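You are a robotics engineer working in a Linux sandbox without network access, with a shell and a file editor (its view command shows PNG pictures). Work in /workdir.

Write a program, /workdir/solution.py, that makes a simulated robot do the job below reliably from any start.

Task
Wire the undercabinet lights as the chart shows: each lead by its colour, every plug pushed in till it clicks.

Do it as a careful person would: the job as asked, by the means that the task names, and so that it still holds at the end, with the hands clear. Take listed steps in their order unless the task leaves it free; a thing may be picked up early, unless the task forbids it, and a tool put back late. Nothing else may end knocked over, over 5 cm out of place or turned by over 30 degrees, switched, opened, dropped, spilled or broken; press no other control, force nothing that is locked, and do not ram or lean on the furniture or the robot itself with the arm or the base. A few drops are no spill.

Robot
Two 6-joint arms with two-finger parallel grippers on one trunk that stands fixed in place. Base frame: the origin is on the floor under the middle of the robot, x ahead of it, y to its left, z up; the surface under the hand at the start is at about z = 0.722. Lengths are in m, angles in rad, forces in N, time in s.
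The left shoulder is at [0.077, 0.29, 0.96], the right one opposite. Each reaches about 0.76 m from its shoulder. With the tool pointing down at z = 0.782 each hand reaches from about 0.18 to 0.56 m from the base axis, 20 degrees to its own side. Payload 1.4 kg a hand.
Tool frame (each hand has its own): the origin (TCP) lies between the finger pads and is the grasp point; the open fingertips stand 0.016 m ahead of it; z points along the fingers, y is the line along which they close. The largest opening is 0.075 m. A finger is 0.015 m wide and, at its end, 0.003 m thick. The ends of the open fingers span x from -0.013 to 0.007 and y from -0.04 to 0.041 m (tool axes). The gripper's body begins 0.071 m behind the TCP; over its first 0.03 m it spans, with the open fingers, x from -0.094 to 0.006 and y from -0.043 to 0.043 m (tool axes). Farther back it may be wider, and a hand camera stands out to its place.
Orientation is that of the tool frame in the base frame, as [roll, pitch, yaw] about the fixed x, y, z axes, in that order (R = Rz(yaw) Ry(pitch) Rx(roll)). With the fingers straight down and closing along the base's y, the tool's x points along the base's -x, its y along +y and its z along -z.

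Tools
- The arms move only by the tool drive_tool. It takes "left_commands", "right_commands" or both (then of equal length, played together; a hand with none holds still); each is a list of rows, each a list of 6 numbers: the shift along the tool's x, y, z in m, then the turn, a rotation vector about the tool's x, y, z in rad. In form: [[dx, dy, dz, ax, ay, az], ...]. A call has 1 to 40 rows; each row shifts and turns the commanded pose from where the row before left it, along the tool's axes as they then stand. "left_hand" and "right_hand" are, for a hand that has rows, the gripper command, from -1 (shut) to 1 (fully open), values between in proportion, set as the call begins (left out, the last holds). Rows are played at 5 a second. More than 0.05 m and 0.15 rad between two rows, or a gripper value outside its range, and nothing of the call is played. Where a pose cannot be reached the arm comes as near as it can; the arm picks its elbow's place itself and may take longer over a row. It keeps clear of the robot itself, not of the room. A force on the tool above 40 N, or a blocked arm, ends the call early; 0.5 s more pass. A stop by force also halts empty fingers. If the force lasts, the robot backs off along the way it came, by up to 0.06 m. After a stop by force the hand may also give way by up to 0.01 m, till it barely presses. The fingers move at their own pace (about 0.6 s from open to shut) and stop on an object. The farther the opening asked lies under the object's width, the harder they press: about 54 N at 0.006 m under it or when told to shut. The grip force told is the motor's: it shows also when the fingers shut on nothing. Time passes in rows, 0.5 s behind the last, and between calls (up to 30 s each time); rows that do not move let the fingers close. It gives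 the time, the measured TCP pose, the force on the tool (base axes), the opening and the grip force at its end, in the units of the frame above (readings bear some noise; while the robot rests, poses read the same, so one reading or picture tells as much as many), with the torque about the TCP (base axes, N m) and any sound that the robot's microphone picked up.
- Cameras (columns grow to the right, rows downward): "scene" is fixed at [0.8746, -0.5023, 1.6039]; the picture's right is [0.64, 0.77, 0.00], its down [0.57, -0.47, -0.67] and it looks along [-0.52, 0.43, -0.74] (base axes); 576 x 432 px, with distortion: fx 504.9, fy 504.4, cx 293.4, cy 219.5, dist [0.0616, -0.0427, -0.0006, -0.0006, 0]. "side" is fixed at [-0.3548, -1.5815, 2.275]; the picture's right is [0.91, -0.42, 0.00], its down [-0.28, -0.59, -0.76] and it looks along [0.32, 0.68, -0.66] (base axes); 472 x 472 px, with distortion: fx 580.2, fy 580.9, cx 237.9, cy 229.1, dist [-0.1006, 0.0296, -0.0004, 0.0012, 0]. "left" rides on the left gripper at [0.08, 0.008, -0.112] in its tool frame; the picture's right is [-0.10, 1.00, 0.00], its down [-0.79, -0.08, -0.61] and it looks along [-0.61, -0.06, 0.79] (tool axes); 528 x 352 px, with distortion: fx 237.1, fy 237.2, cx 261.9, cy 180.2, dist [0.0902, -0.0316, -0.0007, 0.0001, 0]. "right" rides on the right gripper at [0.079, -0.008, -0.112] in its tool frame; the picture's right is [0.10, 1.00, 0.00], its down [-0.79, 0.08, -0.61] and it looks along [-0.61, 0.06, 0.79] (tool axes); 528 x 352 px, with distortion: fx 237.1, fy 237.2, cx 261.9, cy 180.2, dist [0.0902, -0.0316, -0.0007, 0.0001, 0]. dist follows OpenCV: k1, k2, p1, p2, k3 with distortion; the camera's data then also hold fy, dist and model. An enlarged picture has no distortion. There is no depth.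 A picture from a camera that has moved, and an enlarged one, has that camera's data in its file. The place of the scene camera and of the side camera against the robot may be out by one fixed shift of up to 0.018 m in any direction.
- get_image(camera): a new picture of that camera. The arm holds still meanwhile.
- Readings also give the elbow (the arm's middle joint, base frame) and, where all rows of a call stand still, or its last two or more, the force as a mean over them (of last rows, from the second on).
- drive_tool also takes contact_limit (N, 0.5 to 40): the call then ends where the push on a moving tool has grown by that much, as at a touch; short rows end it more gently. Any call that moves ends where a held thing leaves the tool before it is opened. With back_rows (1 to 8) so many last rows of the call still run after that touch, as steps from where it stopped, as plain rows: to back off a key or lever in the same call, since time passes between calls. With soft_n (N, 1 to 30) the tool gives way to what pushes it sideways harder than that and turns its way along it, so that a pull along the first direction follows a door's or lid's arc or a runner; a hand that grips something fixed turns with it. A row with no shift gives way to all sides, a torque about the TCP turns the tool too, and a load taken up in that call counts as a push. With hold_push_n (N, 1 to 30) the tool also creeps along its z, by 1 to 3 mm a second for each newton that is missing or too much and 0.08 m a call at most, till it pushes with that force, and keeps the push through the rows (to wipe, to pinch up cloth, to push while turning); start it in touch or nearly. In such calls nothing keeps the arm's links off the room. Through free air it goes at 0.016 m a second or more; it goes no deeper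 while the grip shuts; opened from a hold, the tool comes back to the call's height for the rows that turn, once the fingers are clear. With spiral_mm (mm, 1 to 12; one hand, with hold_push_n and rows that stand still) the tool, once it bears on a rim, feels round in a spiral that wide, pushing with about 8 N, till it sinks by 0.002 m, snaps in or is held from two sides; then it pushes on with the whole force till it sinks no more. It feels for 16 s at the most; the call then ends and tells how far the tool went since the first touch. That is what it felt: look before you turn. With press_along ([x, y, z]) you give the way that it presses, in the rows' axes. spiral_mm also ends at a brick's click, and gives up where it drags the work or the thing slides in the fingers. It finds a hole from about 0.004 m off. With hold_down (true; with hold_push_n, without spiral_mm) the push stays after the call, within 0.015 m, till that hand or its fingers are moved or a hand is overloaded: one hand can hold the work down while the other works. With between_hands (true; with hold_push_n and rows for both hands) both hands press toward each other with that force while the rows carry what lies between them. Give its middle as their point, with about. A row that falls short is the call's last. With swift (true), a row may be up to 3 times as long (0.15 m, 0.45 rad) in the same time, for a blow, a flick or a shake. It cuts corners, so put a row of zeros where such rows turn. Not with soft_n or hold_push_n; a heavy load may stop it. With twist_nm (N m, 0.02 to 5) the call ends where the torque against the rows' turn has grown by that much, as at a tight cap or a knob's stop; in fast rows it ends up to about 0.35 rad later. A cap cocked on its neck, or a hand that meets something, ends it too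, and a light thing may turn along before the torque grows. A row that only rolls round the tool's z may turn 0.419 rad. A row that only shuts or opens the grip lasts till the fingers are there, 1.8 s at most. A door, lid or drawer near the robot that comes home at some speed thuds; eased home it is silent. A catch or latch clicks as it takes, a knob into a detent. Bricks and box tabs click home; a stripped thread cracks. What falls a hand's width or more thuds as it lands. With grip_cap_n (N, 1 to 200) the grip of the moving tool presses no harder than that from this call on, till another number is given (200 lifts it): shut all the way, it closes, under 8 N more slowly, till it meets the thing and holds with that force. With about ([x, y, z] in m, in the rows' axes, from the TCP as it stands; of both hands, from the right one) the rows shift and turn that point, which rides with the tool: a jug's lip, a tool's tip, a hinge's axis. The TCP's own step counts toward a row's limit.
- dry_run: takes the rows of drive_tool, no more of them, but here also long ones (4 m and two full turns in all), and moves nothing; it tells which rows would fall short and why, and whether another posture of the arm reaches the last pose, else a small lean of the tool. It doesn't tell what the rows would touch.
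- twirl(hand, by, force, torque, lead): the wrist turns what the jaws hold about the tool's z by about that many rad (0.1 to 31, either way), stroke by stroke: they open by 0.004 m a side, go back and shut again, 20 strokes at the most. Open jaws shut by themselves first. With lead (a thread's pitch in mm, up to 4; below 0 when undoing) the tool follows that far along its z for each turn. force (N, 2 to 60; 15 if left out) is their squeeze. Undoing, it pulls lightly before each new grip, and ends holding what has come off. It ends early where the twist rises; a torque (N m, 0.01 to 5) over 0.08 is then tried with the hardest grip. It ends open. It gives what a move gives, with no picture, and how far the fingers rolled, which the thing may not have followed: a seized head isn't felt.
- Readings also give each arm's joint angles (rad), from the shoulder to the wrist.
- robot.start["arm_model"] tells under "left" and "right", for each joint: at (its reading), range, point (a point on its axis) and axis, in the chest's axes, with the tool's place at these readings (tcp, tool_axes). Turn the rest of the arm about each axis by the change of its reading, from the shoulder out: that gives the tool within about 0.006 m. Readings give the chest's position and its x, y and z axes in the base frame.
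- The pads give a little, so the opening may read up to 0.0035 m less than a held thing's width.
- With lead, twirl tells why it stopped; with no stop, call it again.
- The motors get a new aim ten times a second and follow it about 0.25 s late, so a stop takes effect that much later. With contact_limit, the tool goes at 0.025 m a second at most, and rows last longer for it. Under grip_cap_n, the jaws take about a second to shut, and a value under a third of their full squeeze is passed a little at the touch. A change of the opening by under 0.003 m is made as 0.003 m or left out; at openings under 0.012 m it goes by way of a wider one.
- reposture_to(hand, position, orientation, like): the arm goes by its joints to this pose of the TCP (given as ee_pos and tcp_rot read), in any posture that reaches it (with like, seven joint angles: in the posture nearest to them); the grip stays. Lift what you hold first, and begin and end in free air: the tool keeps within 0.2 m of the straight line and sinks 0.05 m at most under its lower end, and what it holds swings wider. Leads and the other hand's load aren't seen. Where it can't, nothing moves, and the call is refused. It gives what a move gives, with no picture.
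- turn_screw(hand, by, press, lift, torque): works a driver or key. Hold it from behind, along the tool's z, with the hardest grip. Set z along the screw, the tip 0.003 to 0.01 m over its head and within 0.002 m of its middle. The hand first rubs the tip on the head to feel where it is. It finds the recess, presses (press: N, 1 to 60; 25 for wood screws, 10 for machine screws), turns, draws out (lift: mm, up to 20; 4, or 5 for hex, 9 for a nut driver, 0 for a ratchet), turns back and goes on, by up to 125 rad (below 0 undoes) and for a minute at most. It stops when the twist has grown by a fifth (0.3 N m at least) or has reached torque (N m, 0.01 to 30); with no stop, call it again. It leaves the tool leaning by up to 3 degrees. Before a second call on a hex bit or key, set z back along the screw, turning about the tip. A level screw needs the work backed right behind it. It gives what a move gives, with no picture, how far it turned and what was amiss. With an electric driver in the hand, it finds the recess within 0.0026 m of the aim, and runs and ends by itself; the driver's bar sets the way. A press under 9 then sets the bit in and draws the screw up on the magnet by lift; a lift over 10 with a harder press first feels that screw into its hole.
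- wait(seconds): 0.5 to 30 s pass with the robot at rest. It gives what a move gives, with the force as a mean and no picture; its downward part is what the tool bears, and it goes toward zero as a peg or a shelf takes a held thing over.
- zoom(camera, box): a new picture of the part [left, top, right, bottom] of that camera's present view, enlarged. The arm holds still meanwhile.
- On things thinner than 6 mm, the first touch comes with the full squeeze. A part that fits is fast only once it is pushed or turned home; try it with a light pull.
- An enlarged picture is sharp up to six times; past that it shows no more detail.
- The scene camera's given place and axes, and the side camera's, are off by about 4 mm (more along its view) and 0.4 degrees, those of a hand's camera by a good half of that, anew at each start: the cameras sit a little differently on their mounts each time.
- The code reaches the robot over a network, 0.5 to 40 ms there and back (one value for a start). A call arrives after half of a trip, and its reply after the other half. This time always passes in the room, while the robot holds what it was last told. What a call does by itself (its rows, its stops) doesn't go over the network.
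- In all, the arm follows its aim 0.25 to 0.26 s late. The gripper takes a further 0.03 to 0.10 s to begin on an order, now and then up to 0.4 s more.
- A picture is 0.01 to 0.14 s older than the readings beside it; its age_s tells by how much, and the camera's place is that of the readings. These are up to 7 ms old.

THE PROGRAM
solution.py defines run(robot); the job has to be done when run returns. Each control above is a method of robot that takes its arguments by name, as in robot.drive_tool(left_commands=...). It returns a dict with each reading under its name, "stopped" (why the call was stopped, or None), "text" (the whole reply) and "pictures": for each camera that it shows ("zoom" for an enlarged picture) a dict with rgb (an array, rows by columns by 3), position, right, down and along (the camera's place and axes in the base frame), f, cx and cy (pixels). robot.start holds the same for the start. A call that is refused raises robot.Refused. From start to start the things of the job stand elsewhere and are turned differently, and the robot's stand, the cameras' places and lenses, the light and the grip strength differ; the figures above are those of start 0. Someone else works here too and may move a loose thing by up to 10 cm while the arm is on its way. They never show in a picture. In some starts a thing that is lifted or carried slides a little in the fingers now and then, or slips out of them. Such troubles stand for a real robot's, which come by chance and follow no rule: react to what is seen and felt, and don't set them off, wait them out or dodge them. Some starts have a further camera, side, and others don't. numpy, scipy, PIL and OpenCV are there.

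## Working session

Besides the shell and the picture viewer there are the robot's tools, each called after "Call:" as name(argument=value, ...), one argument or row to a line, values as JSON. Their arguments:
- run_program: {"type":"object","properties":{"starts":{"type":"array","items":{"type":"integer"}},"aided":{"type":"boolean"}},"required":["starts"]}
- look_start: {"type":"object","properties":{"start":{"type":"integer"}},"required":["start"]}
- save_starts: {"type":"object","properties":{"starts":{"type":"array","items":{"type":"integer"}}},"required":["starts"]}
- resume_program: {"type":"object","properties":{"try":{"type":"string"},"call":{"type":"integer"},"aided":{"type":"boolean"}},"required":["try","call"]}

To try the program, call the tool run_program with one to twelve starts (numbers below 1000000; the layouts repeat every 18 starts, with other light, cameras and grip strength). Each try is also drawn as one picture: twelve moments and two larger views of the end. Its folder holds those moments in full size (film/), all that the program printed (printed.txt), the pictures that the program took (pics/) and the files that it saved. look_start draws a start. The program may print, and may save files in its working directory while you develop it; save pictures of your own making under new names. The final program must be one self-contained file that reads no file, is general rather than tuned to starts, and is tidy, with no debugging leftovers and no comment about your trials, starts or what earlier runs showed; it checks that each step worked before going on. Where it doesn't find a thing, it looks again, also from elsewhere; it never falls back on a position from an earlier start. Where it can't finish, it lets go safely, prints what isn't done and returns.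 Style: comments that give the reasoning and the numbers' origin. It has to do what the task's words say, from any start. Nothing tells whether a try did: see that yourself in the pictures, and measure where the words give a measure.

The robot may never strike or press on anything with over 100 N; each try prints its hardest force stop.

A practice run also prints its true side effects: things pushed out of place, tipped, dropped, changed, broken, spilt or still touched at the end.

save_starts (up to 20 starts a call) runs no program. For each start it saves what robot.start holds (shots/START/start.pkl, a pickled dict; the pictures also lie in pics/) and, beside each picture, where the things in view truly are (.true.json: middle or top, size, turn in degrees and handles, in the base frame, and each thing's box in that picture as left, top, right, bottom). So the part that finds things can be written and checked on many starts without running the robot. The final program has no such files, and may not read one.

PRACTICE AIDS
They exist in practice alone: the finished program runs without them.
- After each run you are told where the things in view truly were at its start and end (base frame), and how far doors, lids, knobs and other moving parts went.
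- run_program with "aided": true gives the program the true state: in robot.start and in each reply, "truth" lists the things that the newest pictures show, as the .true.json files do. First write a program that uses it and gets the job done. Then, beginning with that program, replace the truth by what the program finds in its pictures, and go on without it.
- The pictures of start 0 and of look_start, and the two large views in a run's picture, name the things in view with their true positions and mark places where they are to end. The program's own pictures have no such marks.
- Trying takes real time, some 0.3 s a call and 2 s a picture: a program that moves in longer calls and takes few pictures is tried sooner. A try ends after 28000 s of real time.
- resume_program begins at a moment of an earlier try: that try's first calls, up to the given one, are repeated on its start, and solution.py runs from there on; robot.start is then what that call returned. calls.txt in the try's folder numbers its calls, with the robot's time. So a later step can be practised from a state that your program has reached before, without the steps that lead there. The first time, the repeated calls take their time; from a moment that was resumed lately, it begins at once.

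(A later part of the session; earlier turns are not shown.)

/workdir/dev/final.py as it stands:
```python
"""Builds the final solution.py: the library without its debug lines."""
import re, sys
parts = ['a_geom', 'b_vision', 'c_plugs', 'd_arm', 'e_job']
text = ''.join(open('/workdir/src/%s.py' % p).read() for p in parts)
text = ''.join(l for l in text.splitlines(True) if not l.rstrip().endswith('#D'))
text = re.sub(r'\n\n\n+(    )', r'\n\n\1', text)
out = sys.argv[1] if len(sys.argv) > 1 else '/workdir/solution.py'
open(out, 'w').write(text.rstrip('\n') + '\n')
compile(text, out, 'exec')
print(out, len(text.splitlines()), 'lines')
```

```bash
cd /workdir && sed -n '/^# Pushing a plug in/,$p' solution.py
```

```text
# Pushing a plug in
# ---------------------------------------------------------------------------


def in_hand(arm, colour, held):
    """The plug's pose in the tool frame, from a close look, and that view. It may have slid in the fingers."""
    view = arm.look(place(arm.tool, held[:3, 3] + 0.008 * held[:3, 0]), 3.5)
    # A plug that is held by two edges shows its roll in the opening: 14 mm (cos + sin), less the pads' 1.1 mm.
    roll = float(np.interp(arm.width, (0.0135, 0.0172, 0.018, 0.0187), (0, 0.4, 0.52, 0.78)))
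    slides = [np.eye(4)] + [pose((x, 0, z), turn([0, tilt, 0]))
                            for x, z in ((0, 0), (-0.005, 0), (0.005, 0), (0, 0.004)) for tilt in (-0.3, 0, 0.3)]
    guesses = [rolled(held @ slide, angle) for slide in slides for angle in {roll, -roll}]
    spreads = (0.002, 0.001, 0.002, 0.01 + roll / 4, 0.08, 0.01)
    fit = fit_plug(View(view.picture, view.mount), colour, guesses, spreads, gripped=True)
    if fit.share < 0.4:
        raise Trouble("the %s plug isn't in the fingers as it should be" % colour)
    return upright(fit.frame, held[:3, 1]), view


class Push:
    """One go at pushing a held plug into a socket. axis is the plug's pose with its middle at x = 0."""

    def __init__(self, arm, held, axis):
        self.arm, self.held, self.axis = arm, held, axis
        self.command, self.force = None, 0

    def tool_at(self, x):
        return shifted(self.axis, (x, 0, 0)) @ inverse(self.held)

    def drive(self, commands):
        start = self.arm.read if self.command is None else self.command
        if self.arm.drive(commands, start=start, rest=1):
            self.command = commands[-1]
        else:  # a stop sets the command back to where the arm is
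            self.command, self.force = None, 0

    def press(self, force, ahead=0.0005):
        """Change the push, with the unloaded aim a little ahead of where the plug has got to."""
        tool = self.tool_at((self.arm.tool @ self.held)[0, 3] + ahead)
        goal = self.arm.pressing(tool, place(tool, self.held[:3, 3]), force)[0]
        start, self.force = self.arm.read if self.command is None else self.command, force
        self.drive([nudged(start, difference(goal, start) / 2), goal])

    def approach(self):
        """Bring the pin to the face in steps that all go forward, so that the joints' play stays taken up."""
        for x in (-0.036, -0.032, -0.029):
            self.arm.move(self.tool_at(x), rest=1)
        self.arm.take_bearings()
        self.arm.move(self.tool_at(-0.026), self.tool_at(TOUCHING + 0.0024), rest=1)

    def find_hole(self):
        """Press lightly; if the pin stays on the face, rub it round about. Tells whether it has sunk in.

        The hole takes the pin from less than 1 mm off. Height is what the camera judges worst and where the
        arm is stiff, so the pin is rubbed up and down while a softer pull draws it to either side.
        """
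        for size in (0, 0.0035, 0.005):
            self.press(2 if size == 0 else 6)
            self.press(4)
            if size and self.command is not None:
                phases = np.arange(1, 40) * 2 * math.pi / 39
                figure = np.stack([0 * phases, 1.5 * np.sin(phases), np.sin(5 * phases)], 1)
                self.drive([shifted(self.command, size * point) for point in figure])
            self.press(6)
            self.press(8)
            plug = self.arm.measure(self.held)
            if plug[0, 3] > TOUCHING + 0.002:  # it sinks about 4.5 mm before it meets the catch
                return True
        return False

    def press_home(self, last=MOST_PUSH):
        """Push ever harder, till a little past the click. Gives the last force."""
        while self.force < last:
            self.press(self.force + 2)
            if "snap" in self.arm.sounds:
                last = min(last, self.force + 4)
            if self.command is None:
                break
        return last

    def relax(self):
        for force in self.force * np.array([0.6, 0.25, 0]):
            if self.command is not None:
                self.press(force, min(-0.001, SEATED - (self.arm.tool @ self.held)[0, 3]))


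# ---------------------------------------------------------------------------
# The job
# ---------------------------------------------------------------------------

SIDES = {"left": 1, "right": -1}
# TCP places (x, y on the arm's side) for looking over the table. From the first two the camera sees the
# strip between the table's front and the board past the fingers; the others fill in and go farther afield.
OUTLOOKS = ((-0.165, 0.14), (-0.13, 0.45), (-0.19, 0.33), (-0.05, 0.4), (-0.165, -0.05), (-0.15, 0.6))
# Poses (x, y, z, heading, pitch; y and heading to the arm's side) that span the postures of the job, with
# the board in view.
POSTURES = ((-0.12, 0.12, 0.2, 0, 0.1), (-0.11, 0.27, 0.14, -0.8, 0.2), (-0.09, 0.12, 0.13, 0.7, 0.1),
            (-0.07, 0.12, 0.11, 0, 0.45), (-0.06, 0.31, 0.11, -1.6, 0))


def find_board(robot):
    """The board's frame in the base frame. The median of three cameras outvotes one that an arm blinds."""
    frames = [locate_board(robot.start["pictures"][camera]).frame for camera in ("scene", "left", "right")]
    x, y, heading = np.median([(frame[0, 3], frame[1, 3], heading_of(frame)) for frame in frames], 0)
    return flat(x, y, TABLE_HEIGHT, heading)


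def side_of(colour):
    return "left" if SOCKET_Y[CHART[colour][1]] > 0 else "right"


class Sight:
    """What a look over the table showed: a lead's loose plugs, and the points under it and under the others."""

    def __init__(self, colour, seated):
        self.colour, self.plugs, self.own = colour, [], np.zeros((0, 2))
        self.others = np.reshape([(x, SOCKET_Y[socket]) for socket in seated for x in (-0.02, -0.035, -0.05)], (-1, 2))

    def add(self, view):
        points = coloured_points(view)
        self.own = np.vstack([self.own, points.pop(self.colour)])
        self.others = np.vstack([self.others, *points.values()])

    def places(self):
        return [plug[:2, 3] for plug in self.plugs]

    def crowding(self, spot):
        """By how much the other leads come nearer to that spot than the 6 cm that fingers and a springing plug need."""
        return max(0, 0.06 - nearest_distance(self.others, spot))


class Job:
    def __init__(self, robot):
        self.robot = robot
        board = find_board(robot)
        self.arms = {side: Arm(robot, side, board) for side in SIDES}
        self.calibrated = set()
        self.seated = {}  # the sockets that have their plug, with the force that pushed it home
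        self.confirmed = {}  # for each of these, whether the last look showed its plug home
        self.arm = None  # the arm at work
        self.held = None  # the pose, in its tool frame, of the plug that it carries

    @property
    def grips(self):
        return Grips(self.arm, self.seated)

    def open_sockets(self, colour):
        return [socket for socket in CHART[colour] if socket not in self.seated]

    # -- getting ready

    def park(self, arm):
        arm.travel(arm.from_base @ hand_pose((0.29, 0.45 * SIDES[arm.side], 0.93), 0.5 * SIDES[arm.side]))

    def use(self, side):
        """Give the table to that arm."""
        if self.arm is not self.arms[side]:
            self.park(self.arms["left" if side == "right" else "right"])
            self.arm = self.arms[side]
        if side not in self.calibrated:
            self.calibrate()
            self.calibrated.add(side)

    def calibrate(self):
        """Learn the arm's errors from views of the board in postures like those of the job."""
        arm, sign = self.arm, SIDES[self.arm.side]
        pictures = [self.robot.start["pictures"][arm.side]]
        for y, heading in ((0.42, 1), (0.35, -1), (0.25, 0)):  # turned aside, the camera has bare table behind the tips
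            arm.travel(arm.from_base @ hand_pose((0.29, y * sign, 0.92), heading * sign), opening=MAX_OPENING)
            pictures.append(arm.look().picture)
        mount = mount_from_fingertips(pictures, arm.mount, arm.width)
        arm.mount = arm.mount if mount is None else mount
        learnt = 0
        for x, y, z, heading, pitch in POSTURES:
            arm.travel(arm.above(hand_pose((x, y * sign, z), heading * sign, pitch), z))
            learnt += arm.take_bearings()
        if learnt < 3:
            raise Trouble("the %s camera doesn't find the board" % arm.side)

    # -- finding plugs

    def close_view(self, around, magnify):
        """An enlarged view without the gripper and the plugs that are already in their sockets."""
        view = self.arm.look(around, magnify)
        view.hide_gripper(view.mount, self.arm.width)
        for socket in self.seated:
            view.hide(place(at_socket(socket, SEATED), box_corners(-BODY_HALF - 0.004, BODY_HALF + 0.004)))
        return view

    def spot(self, colour, near, magnify):
        """A close look at a plug that seems to lie about there. Gives its pose or None, and the view."""

        def miss(plug):
            return math.dist(plug[:2, 3], near[:2, 3])

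        view = self.close_view(near[:3, 3], magnify)
        for rough in sorted(spot_plugs(view, colour), key=miss) + [upright(near)]:
            if miss(rough) < 0.06:  # seen aslant, a raised plug seems farther off
                fit = fit_loose_plug(view, colour, rough)
                if fit.share > 0.5 and fit.count > 50 and miss(fit.frame) < 0.025:
                    return fit.frame, view
        return None, view

    def survey(self, colour):
        """Look over the arm's side of the table, and farther afield till all of the lead's loose plugs are seen."""
        arm, sight, count = self.arm, Sight(colour, self.seated), len(self.open_sockets(colour))
        for index, (x, y) in enumerate(OUTLOOKS):
            if index >= 2 and len(sight.plugs) >= count:
                break
            y *= SIDES[arm.side]
            arm.travel(arm.above(hand_pose((x, y, 0.28)), 0.28), opening=0)
            arm.take_bearings()
            view = self.close_view((x + 0.065, y, 0), 2)
            sight.add(view)
            for rough in spot_plugs(view, colour):
                if len(sight.plugs) < count and nearest_distance(sight.places(), rough[:3, 3]) > 0.014:
                    plug = self.spot(colour, rough, 5)[0]
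                    if plug is not None and nearest_distance(sight.places(), plug[:3, 3]) > 0.012:
                        sight.plugs.append(plug)
        sight.plugs.sort(key=lambda plug: SIDES[arm.side] * plug[1, 3])
        return sight

    # -- picking up and putting down

    def close_on(self, tool, opening):
        """Come down to that pose along the fingers' faces, but no lower than the table, and shut them."""
        up = np.array([0, 0, 1]) - tool[2, 1] * tool[:3, 1]
        tips = place(tool, [(x, y * (opening / 2 + 0.003), 0.016) for x in (0.006, -0.007) for y in (-1, 1)])
        tool = shifted(tool, up * max(0, -0.0005 - tips[:, 2].min()))
        arm, over = self.arm, shifted(tool, OVER * up)
        arm.move(over, step=0.015, rest=2, opening=opening)
        arm.settle(over)
        if math.dist(arm.tool[:3, 3], over[:3, 3]) > 0.006:  # a finger would come down on the plug
            raise Trouble("the %s hand doesn't get to where it is sent" % arm.side)
        in_the_air = arm.force[2]
        arm.move(tool, step=0.008, rest=1)
        arm.settle(tool, in_the_air + 6)
        for _ in range(4):
            if arm.force[2] > in_the_air + 6:  # fingertips that press on the table can't slide shut
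                arm.move(shifted(arm.tool, 0.0015 * up), rest=1)
        arm.move(opening=0, rest=4)

    def pick(self, colour, plug, choose):
        """Take a plug in the grip that choose gives for its pose, and tell whether there was one.

        A close look from over the plug has the last word.
        """
        arm = self.arm
        for _ in range(3):
            seen, grip = plug, choose(plug)
            if grip is None:
                return False
            arm.travel(self.grips.hover(upright(seen) @ grip), opening=OPENINGS[0])
            plug, view = self.spot(colour, seen, 2.5)
            if plug is None:
                raise Trouble("the %s plug isn't where it was seen" % colour)
            as_seen = plug[:3, 0] @ seen[:3, 0] > math.cos(0.35) and math.dist(plug[:3, 3], seen[:3, 3]) < 0.012
            if as_seen and self.grips.possible(upright(plug) @ grip):
                break
        view.hide(place(plug, box_corners(-BODY_HALF - 0.0015, BODY_HALF + 0.0015)))
        # The cord's twist may hold a plug on an edge. The fingers press it flat from 0.3 rad off; for the rest
        # the hand rolls with it.
        roll = np.sign(edge_roll(plug)) * np.clip(1.5 * (abs(edge_roll(plug)) - 0.15), 0, 0.5)
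        options = [rolled(upright(plug), part * roll) for part in (1, 0.6)]
        plug = next((option for option in options if self.grips.possible(option @ grip)), upright(plug))
        opening = self.grips.opening(plug @ grip, np.vstack(list(coloured_points(view).values())))
        self.close_on(plug @ grip, min(opening, OPENINGS[1]) if abs(roll) > 0.2 else opening)
        # The opening reads 13 mm on the flat sides and 17 to 19 mm on two edges. A cord beside the plug adds 2 mm.
        if not (0.0115 < arm.width < 0.0142 or 0.0165 < arm.width < 0.0195):
            raise Trouble("the fingers closed on something other than the %s plug alone" % colour)
        self.held = inverse(arm.tool) @ plug
        self.held[1, 3] = 0  # the fingers centre it
        self.draw_clear()
        return True

    def draw_clear(self):
        """Draw the held plug out from under those in the sockets, which it would hook on its way up."""
        x, y, _ = place(self.arm.tool, self.held[:3, 3])
        goal = shifted(self.arm.tool, (-0.08 - x, 0, 0.004))
        if x > -0.08 and any(abs(y - SOCKET_Y[socket]) < 0.04 for socket in self.seated) and self.arm.reaches(goal):
            self.arm.move(goal, step=0.01, rest=0)

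    def lost_end(self, sight):
        """Where the cord runs out of sight, over the table's edge or onto the board, as the pose of a plug."""
        known = sight.places() + [(-0.03, SOCKET_Y[socket]) for socket in CHART[sight.colour] if socket in self.seated]
        ends = []
        for point in sight.own[::3]:
            around = sight.own[np.linalg.norm(sight.own - point, axis=1) < 0.03]
            if len(around) >= 20 and nearest_distance(known, point) > 0.07:
                ends.append((point, point - around.mean(0)))  # at an end the cord lies all to one side
        if not ends:
            raise Trouble("a %s plug and its cord are out of sight" % sight.colour)
        point, way = max(ends, key=lambda end: np.linalg.norm(end[1]))
        return flat(*point, LYING, math.atan2(way[1], way[0]))

    def pick_by_cord(self, sight, plug, choice):
        """Take the cord behind a plug that the fingers can't get at. A higher choice takes it farther back."""
< truncated lines 298-302 >
...LE_FRONT + 0.015 else None
            grip = None if cord is None else self.grips.for_turning(cord)
            if grip is not None:
                options.append((cord, grip))
        if not options:
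            raise Trouble("no grip reaches a %s plug or its cord" % sight.colour)
        cord, grip = options[choice % len(options)]
        arm.travel(self.grips.hover(cord @ grip), opening=OPENINGS[0])
        view = self.close_view(cord[:3, 3], 2)
        again = cord_at(coloured_points(view)[sight.colour], cord)
        if again is None:
            raise Trouble("the %s cord doesn't lie as it was seen" % sight.colour)
        # A cord is thin, so the fingertips go right down to the table.
        tool = shifted(cord, again[:3, 3] - cord[:3, 3] - [0, 0, 0.0015]) @ grip
        self.close_on(tool, self.grips.opening(tool, sight.others))
        if not 0.001 < arm.width < 0.006:
            raise Trouble("the fingers didn't close on the %s cord alone" % sight.colour)
        self.held = inverse(arm.tool) @ flat(*plug[:2, 3], LYING, heading_of(plug))
        self.draw_clear()

    def set_down(self, goal):
        arm, tool = self.arm, shifted(goal, [0, 0, 0.002]) @ inverse(self.held)
        arm.move(shifted(tool, [0, 0, 0.015]))
        arm.move(tool, step=0.008)
        self.release()

    def release(self):
        """Open and rise, and feel that nothing has come along: a twisted cord can jam its plug between open fingers."""
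        arm, low, self.held = self.arm, self.arm.tool, None
        for widest in (0.04, 0.055, 0.07):
            arm.move(low, rest=0)
            arm.grip(next((opening for opening in np.linspace(widest, OPENINGS[1], 4)
                           if clear_of(self.grips.boxes, low, opening, 0.003)), OPENINGS[1]))
            arm.move(arm.above(low, low[2, 3] + 0.05), rest=0)
            if arm.grip(0) < 0.001:
                return
        arm.move(low, rest=0)
        raise Trouble("something stays in the %s hand" % arm.side)

    # -- turning plugs toward the board

    def landing(self, sight, way, cost):
        """The cheapest place where the held plug can be set down so that it can then be plugged in.

        The wrist's roll lets a backward grip bring the pin to about 1 rad from straight away from the
        shoulder, and no nearer; way tells to which side.
        """
        arm, socket = self.arm, self.open_sockets(sight.colour)[0]
        # Midway between the table's front and the board, a hand has room all round a plug.
        spots = itertools.product((-0.11, -0.085, -0.135), SIDES[arm.side] * np.arange(0.04, 0.5, 0.03))
        for spot in sorted(spots, key=lambda spot: cost(spot) + 0.1 * abs(spot[0] + 0.11) + sight.crowding(spot)):
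            for offset in (0, 1.0, 1.15, 1.3, 1.45):
                goal = flat(*spot, LYING, arm.azimuth(spot) + way * offset)
                sprung = nudged(goal, [-0.008, 0, 0, 0, 0, -0.1 * way])  # once let go, a plug springs back a little
                if self.grips.possible(goal @ inverse(self.held), OPENINGS[1]) and all(
                        self.grips.for_plugging(outcome, socket) is not None for outcome in (goal, sprung)):
                    return goal
        raise Trouble("there is no place to turn the %s plug" % sight.colour)

    def swing(self, sight, way):
        """Turn a whole lead round: lift it by the held plug till it hangs, and lay it out toward way along y.

        The cord springs back to a U, so one plug can't be turned alone. Hanging, the U turns with the hand;
        the other plug comes down 0.13 to 0.2 m from the held one and then points at the board too.
        """
        arm = self.arm

        def cost(spot):
            """Near the sockets, with the other plug on free table and well away from the table's ends."""
            others = spot[1] - way * np.array([0.13, 0.165, 0.2])
            drawbacks = [0.5 * sight.crowding((-0.06, y)) + max(0, abs(y) - 0.45) for y in others]
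            return 0.1 * abs(spot[1]) + np.mean(drawbacks)

        goal = self.landing(sight, way, cost)
        tool = goal @ inverse(self.held)
        for x, z in itertools.product((-0.12, -0.1, -0.075), (0.48, 0.46)):  # a lead hangs 0.44 m from a level plug
            top = np.array([x, goal[1, 3] - 0.14 * way, z])
            azimuth = arm.azimuth(top)
            first = np.clip(arm.angles(arm.tool)[0], azimuth - 1.8, azimuth + 1.8)
            last = azimuth + wrapped(arm.angles(tool)[0] - azimuth)
            if arm.reaches(arm.leaning_out(top, first, 0.85), arm.leaning_out(top, last, 0.85), margin=0.02):
                break
        else:
            raise Trouble("the %s arm can't lift the %s lead high enough" % (arm.side, sight.colour))
        arm.move(*arm.way_up(0.07), arm.leaning_out((arm.tool[:3, 3] + top) / 2, first, 0.25),
                 arm.leaning_out(top, first, 0.85), arm.leaning_out(top, last, 0.85), step=0.02, rest=8)
        low = arm.above(tool, 0.1)
        # Drawing back as the other plug touches down tips it over toward the board.
        arm.move(arm.leaning_out(top - [0.04, 0, 0.14], last, 0.5), low, step=0.02)
        self.set_down(goal)

    def shift(self, sight, plug):
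        """Carry the held plug to a free place within the cord's easy reach of its other end."""
        arm = self.arm
        ends = [(-0.04, SOCKET_Y[socket]) for socket in CHART[sight.colour] if socket in self.seated]
        anchor = (ends + [other[:2, 3] for other in sight.plugs if other is not plug] + [plug[:2, 3]])[0]
        pointing = wrapped(heading_of(plug) - arm.azimuth(plug[:3, 3]))
        way = np.sign(pointing if abs(pointing) < 2.4 else plug[1, 3] - anchor[1]) or 1

        def cost(spot):
            """Near where the plug lay, but not just there; best where it will do even if the cord turns it back."""
            turned_back = flat(*spot, LYING, heading_of(plug))
            useless = self.grips.for_plugging(turned_back, self.open_sockets(sight.colour)[0]) is None
            strain = max(0, abs(math.dist(spot, anchor) - 0.18) - 0.06)
            return 0.3 * abs(math.dist(spot, plug[:2, 3]) - 0.04) + 0.02 * useless + strain

        goal = self.landing(sight, way, cost)
        arm.travel(arm.above(goal @ inverse(self.held), 0.06), 0.09)
        self.set_down(goal)

    # -- plugging in

    def line_up(self, colour, socket):
        """Stop with the pin 17 mm before the socket, and look at both from there."""
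        arm, roll = self.arm, self.grips.roll(socket, self.held)
        if roll is not None:
            for x in (-0.062, -0.054, -0.047, -0.041):
                arm.move(at_socket(socket, x, roll) @ inverse(self.held), rest=1 + (x == -0.041))
            arm.take_bearings()
            self.held, view = in_hand(arm, colour, self.held)
            rolls = [option[1] for option in self.grips.rolls(socket, self.held)]
            roll = roll if roll in rolls else next(iter(rolls), None)
        if roll is None:
            raise Trouble("the %s arm can't push into %s in this grip" % (arm.side, socket))
        hole = fit_socket(view, socket)
        axis = pose(hole.frame[:3, 3], turn([roll, 0, 0])) if hole.share > 0.5 else at_socket(socket, 0, roll)
        # Colour bleeds outward in a picture, so the plug seems about 1 mm nearer, and so higher, than it is.
        return Push(arm, self.held, shifted(axis, (0, 0, 0.0009)))

    def plug_in(self, colour, socket):
        """Carry the held plug to its socket and push till it clicks. After a miss, draw back and line up anew."""
        arm = self.arm
        before = at_socket(socket, -0.07, self.grips.roll(socket, self.held) or 0) @ inverse(self.held)
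        arm.move(*arm.way_up(0.08), arm.above(before, 0.08), rest=0)
        for _ in range(3):
            push = self.line_up(colour, socket)
            arm.sounds = ""
            push.approach()
            force = push.press_home() if push.find_hole() else MOST_PUSH
            push.relax()
            plug = arm.measure(self.held)
            if "snap" in arm.sounds or plug[0, 3] > SEATED - 0.001:
                self.seated[socket] = force
                self.let_go()
                return self.make_sure(colour, socket)
            arm.move(push.tool_at(-0.035), push.tool_at(-0.06), step=0.008)
        raise Trouble("the %s plug doesn't go into %s" % (colour, socket))

    def let_go(self):
        self.arm.grip(OPENINGS[1])
        self.held = None
        self.arm.move(self.grips.hover(self.arm.tool), step=0.015, rest=0)

    def inspect(self, colour, socket):
        """Look down on a socket. Gives its plug's pose, or None; an open hole is noted as still to be done."""
        arm, home = self.arm, at_socket(socket, SEATED)
        guesses = [rolled(shifted(home, (-out, 0, 0)), roll) for out in (0, 0.005) for roll in (0, 0.4, -0.4, 0.78)]
        for x, pitch in ((-0.07, 0.1), (-0.11, 0.2)):  # if the first look tells nothing, a second from farther back
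            lookout = arm.above(hand_pose((x, home[1, 3], CRUISE_HEIGHT), 0, pitch), CRUISE_HEIGHT)
            arm.travel(lookout, opening=0.06, rest=6)
            if not arm.take_bearings():
                continue
            view = arm.look(home[:3, 3], 3.5)
            view.hide_gripper(view.mount, arm.width)
            fit = fit_plug(view, colour, guesses, (0.003, 0.0005, 0.0003, 0.2, 0.03, 0.03))
            if fit.share > 0.35:
                return fit.frame
            if fit_socket(view, socket).share > 0.5:
                del self.seated[socket]
                break
        return None

    def make_sure(self, colour, socket):
        """See that the plug's body is up against the face, and take it anew and push again if it isn't."""
        arm, plug = self.arm, self.inspect(colour, socket)
        if plug is not None and plug[0, 3] < SEATED - 0.0003:  # a plug that is home is seen at 0 to 1 mm past its place
            held = inverse(grip_on_plug(False, 0.55))
            push = Push(arm, held, at_socket(socket, 0, self.grips.roll(socket, held) or 0))
            arm.move(self.grips.hover(push.tool_at(plug[0, 3])), opening=OPENINGS[1])
            arm.take_bearings()
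            self.close_on(push.tool_at(plug[0, 3]), OPENINGS[1])
            arm.sounds = ""
            push.press_home(self.seated[socket])
            push.relax()
            self.let_go()
            plug = self.inspect(colour, socket)
        # A latched plug that sits askew seems up to 1 mm out, one that only rests against the catch 5 mm.
        self.confirmed[socket] = plug is not None and plug[0, 3] > SEATED - 0.002

    # -- a lead

    def advance(self, colour, mishaps):
        """Look at a lead and take the next step with it. After two mishaps in a row it is moved by its cord."""
        self.use(side_of(colour))
        sockets, sight = self.open_sockets(colour), self.survey(colour)
        plugs, by_cord = sight.plugs, mishaps % 3 == 2
        facing_robot = len(sockets) == 2 and len(plugs) > 0 and np.mean([plug[0, 0] for plug in plugs]) < -0.5
        if not by_cord and not facing_robot:
            for plug, socket in zip(plugs, sockets):
                if self.pick(colour, plug, lambda lying: self.grips.for_plugging(lying, socket)):
                    return self.plug_in(colour, socket)
        # Seen along its pin, a plug has the other to its left or right; the swing lays it out past that one.
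        outward = SIDES[self.arm.side]
        ways = [-outward] * len(plugs)
        if len(plugs) == 2:
            ways = [-np.sign(place(inverse(upright(plug)), other[:3, 3])[1]) for plug, other in (plugs, plugs[::-1])]
        for way, plug in sorted(zip(ways, plugs), key=lambda entry: entry[0] * outward):
            if not by_cord and self.pick(colour, plug, self.grips.for_turning):
                # Lifting the whole lead also fetches back an end that is out of sight.
                return self.swing(sight, way) if facing_robot or len(plugs) < len(sockets) else self.shift(sight, plug)
        plug = plugs[0] if plugs else self.lost_end(sight)
        self.pick_by_cord(sight, plug, mishaps)
        self.shift(sight, plug)

    def recover(self):
        """Put down what is still held, midway between the table's front and the board, and raise the hand."""
        arm = self.arm
        try:
            if self.held is not None and arm.grip(0) > 0.001:
                plug = arm.tool @ self.held
                if plug[0, 3] > -0.05:  # the pin may be in a hole
                    arm.move(shifted(arm.tool, (-0.05 - plug[0, 3], 0, 0)), step=0.01, rest=0)
                goal = flat(-0.11, plug[1, 3], LYING, heading_of(plug))
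                arm.travel(arm.above(goal @ inverse(self.held), 0.06), 0.07)
                self.set_down(goal)
        except (Trouble, self.robot.Refused) as trouble:
            print("Letting go on the spot:", trouble)
        self.held = None
        arm.grip(max(arm.width, OPENINGS[1]))
        arm.drive([shifted(arm.read, (0, 0, np.clip(CRUISE_HEIGHT - arm.tool[2, 3], 0, 0.06)))])

    def attempt(self, step, *arguments):
        """Run a step, and tell whether it went through."""
        try:
            step(*arguments)
            return True
        except (Trouble, self.robot.Refused, ValueError) as trouble:  # ValueError: a picture with nothing to fit
            print("Trying anew:", trouble)
            if self.arm is not None:
                self.recover()
            return False

    def wire(self, colour):
        """A lead takes three steps if all goes well; twelve leave room for several mishaps."""
        mishaps = 0
        for _ in range(12):
            if self.open_sockets(colour):
                mishaps = 0 if self.attempt(self.advance, colour, mishaps) else mishaps + 1

    def review(self, colour):
        self.use(side_of(colour))
        for socket in CHART[colour]:
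            if socket in self.seated:
                self.make_sure(colour, socket)

    def run(self):
        """Wire all leads and look at every socket again; a second round is for what has come out or was left."""
        # On each side the lead with the inner sockets goes first, so that the other is laid over its loop.
        order = sorted(CHART, key=lambda colour: (side_of(colour), abs(SOCKET_Y[CHART[colour][1]])))
        for _ in range(2):
            for colour in order:
                self.wire(colour)
            for colour in order[::-1]:
                self.attempt(self.review, colour)
            if len(self.seated) == len(SOCKET_Y):
                break
        if self.arm is not None:
            self.attempt(self.park, self.arm)
        missing = ["%s in %s" % (colour, socket) for colour, sockets in CHART.items()
                   for socket in sockets if not self.confirmed.get(socket)]
        print("Not done, or not seen to be home: " + ", ".join(missing) if missing else "All eight plugs are in.")


def run(robot):
    Job(robot).run()
```

```bash
cd /workdir && python3 dev/final.py && python3 dev/lint.py solution.py; wc -l solution.py; sed -n 1,60p solution.py; ls
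```

```text
/workdir/solution.py 1733 lines
no docstring __init__
no docstring __init__
no docstring __init__
no docstring __init__
1733 solution.py
"""Wire the undercabinet lights: four leads, eight plugs, each pushed into its socket till it clicks.

The arms are soft and read their poses some degrees wrong, while a socket takes its pin from less than 1 mm
off. So each arm learns its errors from pictures of the board, and the last millimetre is found by touch.

Each lead is wired by the arm on the side of its outer socket, in steps that all begin with a new look:
  - a lead whose plugs point at the robot is lifted till it hangs, turned round and laid down again;
  - a plug that points at the board is picked up, lined up by camera, pushed in and inspected;
  - any other plug is moved and turned, by its cord if the fingers can't get at it.
A step that goes wrong puts down what is held, and the next look decides how to go on.
"""

import itertools
import math

import cv2
import numpy as np
from scipy.spatial.transform import Rotation

# ---------------------------------------------------------------------------
# The job and its parts
# ---------------------------------------------------------------------------
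# All planning is in the board's frame: x = 0 is the plane of the socket faces,
# with +x into the sockets, y = 0 is the dimmer's middle and z = 0 the table.
# The parts' sizes were measured in close pictures from many sides.

# The chart, row by row. The dimmer's socket is named first. The sockets go by the labels on the units.
CHART = {
    "red": ("DIMMER IN", "DRIVER OUT"),
    "blue": ("DIMMER B", "SINK"),
    "green": ("DIMMER C", "RANGE"),
    "yellow": ("DIMMER A", "BAR"),
}
SOCKET_Y = {
    "DRIVER OUT": 0.2397, "SINK": 0.145, "DIMMER IN": 0.069, "DIMMER A": 0.023,
    "DIMMER B": -0.023, "DIMMER C": -0.069, "RANGE": -0.145, "BAR": -0.233,
}
SOCKET_Z, SOCKET_RADIUS = 0.0351, 0.0031
# Boxes as (low corner, high corner, edge radius): four white units, the black
# driver, and the brown board under them.
UNIT_SPANS = [(-0.095, 0.095), (0.1068, 0.183), (-0.183, -0.1068), (-0.271, -0.1948), (0.1948, 0.2842)]
UNIT_TOP = 0.0555
BOXES = [(np.array([0, a, 0.0178]), np.array([0.0862, b, UNIT_TOP]), 0.0042) for a, b in UNIT_SPANS]
BOXES.append((np.array([-0.0193, -0.2781, 0]), np.array([0.1297, 0.292, 0.0168]), 0.001))
DRIVER, BOARD = 4, 5

# A plug's frame: origin in the middle of its coloured body, x toward the pin.
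BODY_HALF = np.array([0.0139, 0.00686, 0.00686])
BODY_EDGE_RADIUS = 0.0025
PIN_LENGTH = BOOT_LENGTH = 0.010
PIN_RADIUS = 0.0028
BOOT_RADII = (0.00436, 0.00288)  # at the body and at the cord
CORD_RADIUS = 0.002

TABLE_HEIGHT = 0.722  # in the base frame, as the task gives it
TABLE_FRONT = -0.24

# ---------------------------------------------------------------------------
# Geometry. A pose is a 4 x 4 matrix; a twist is a shift and a rotation vector.
# ---------------------------------------------------------------------------
__pycache__
dev
pics
runs
shots
solution.py
src
start0
tmp
```

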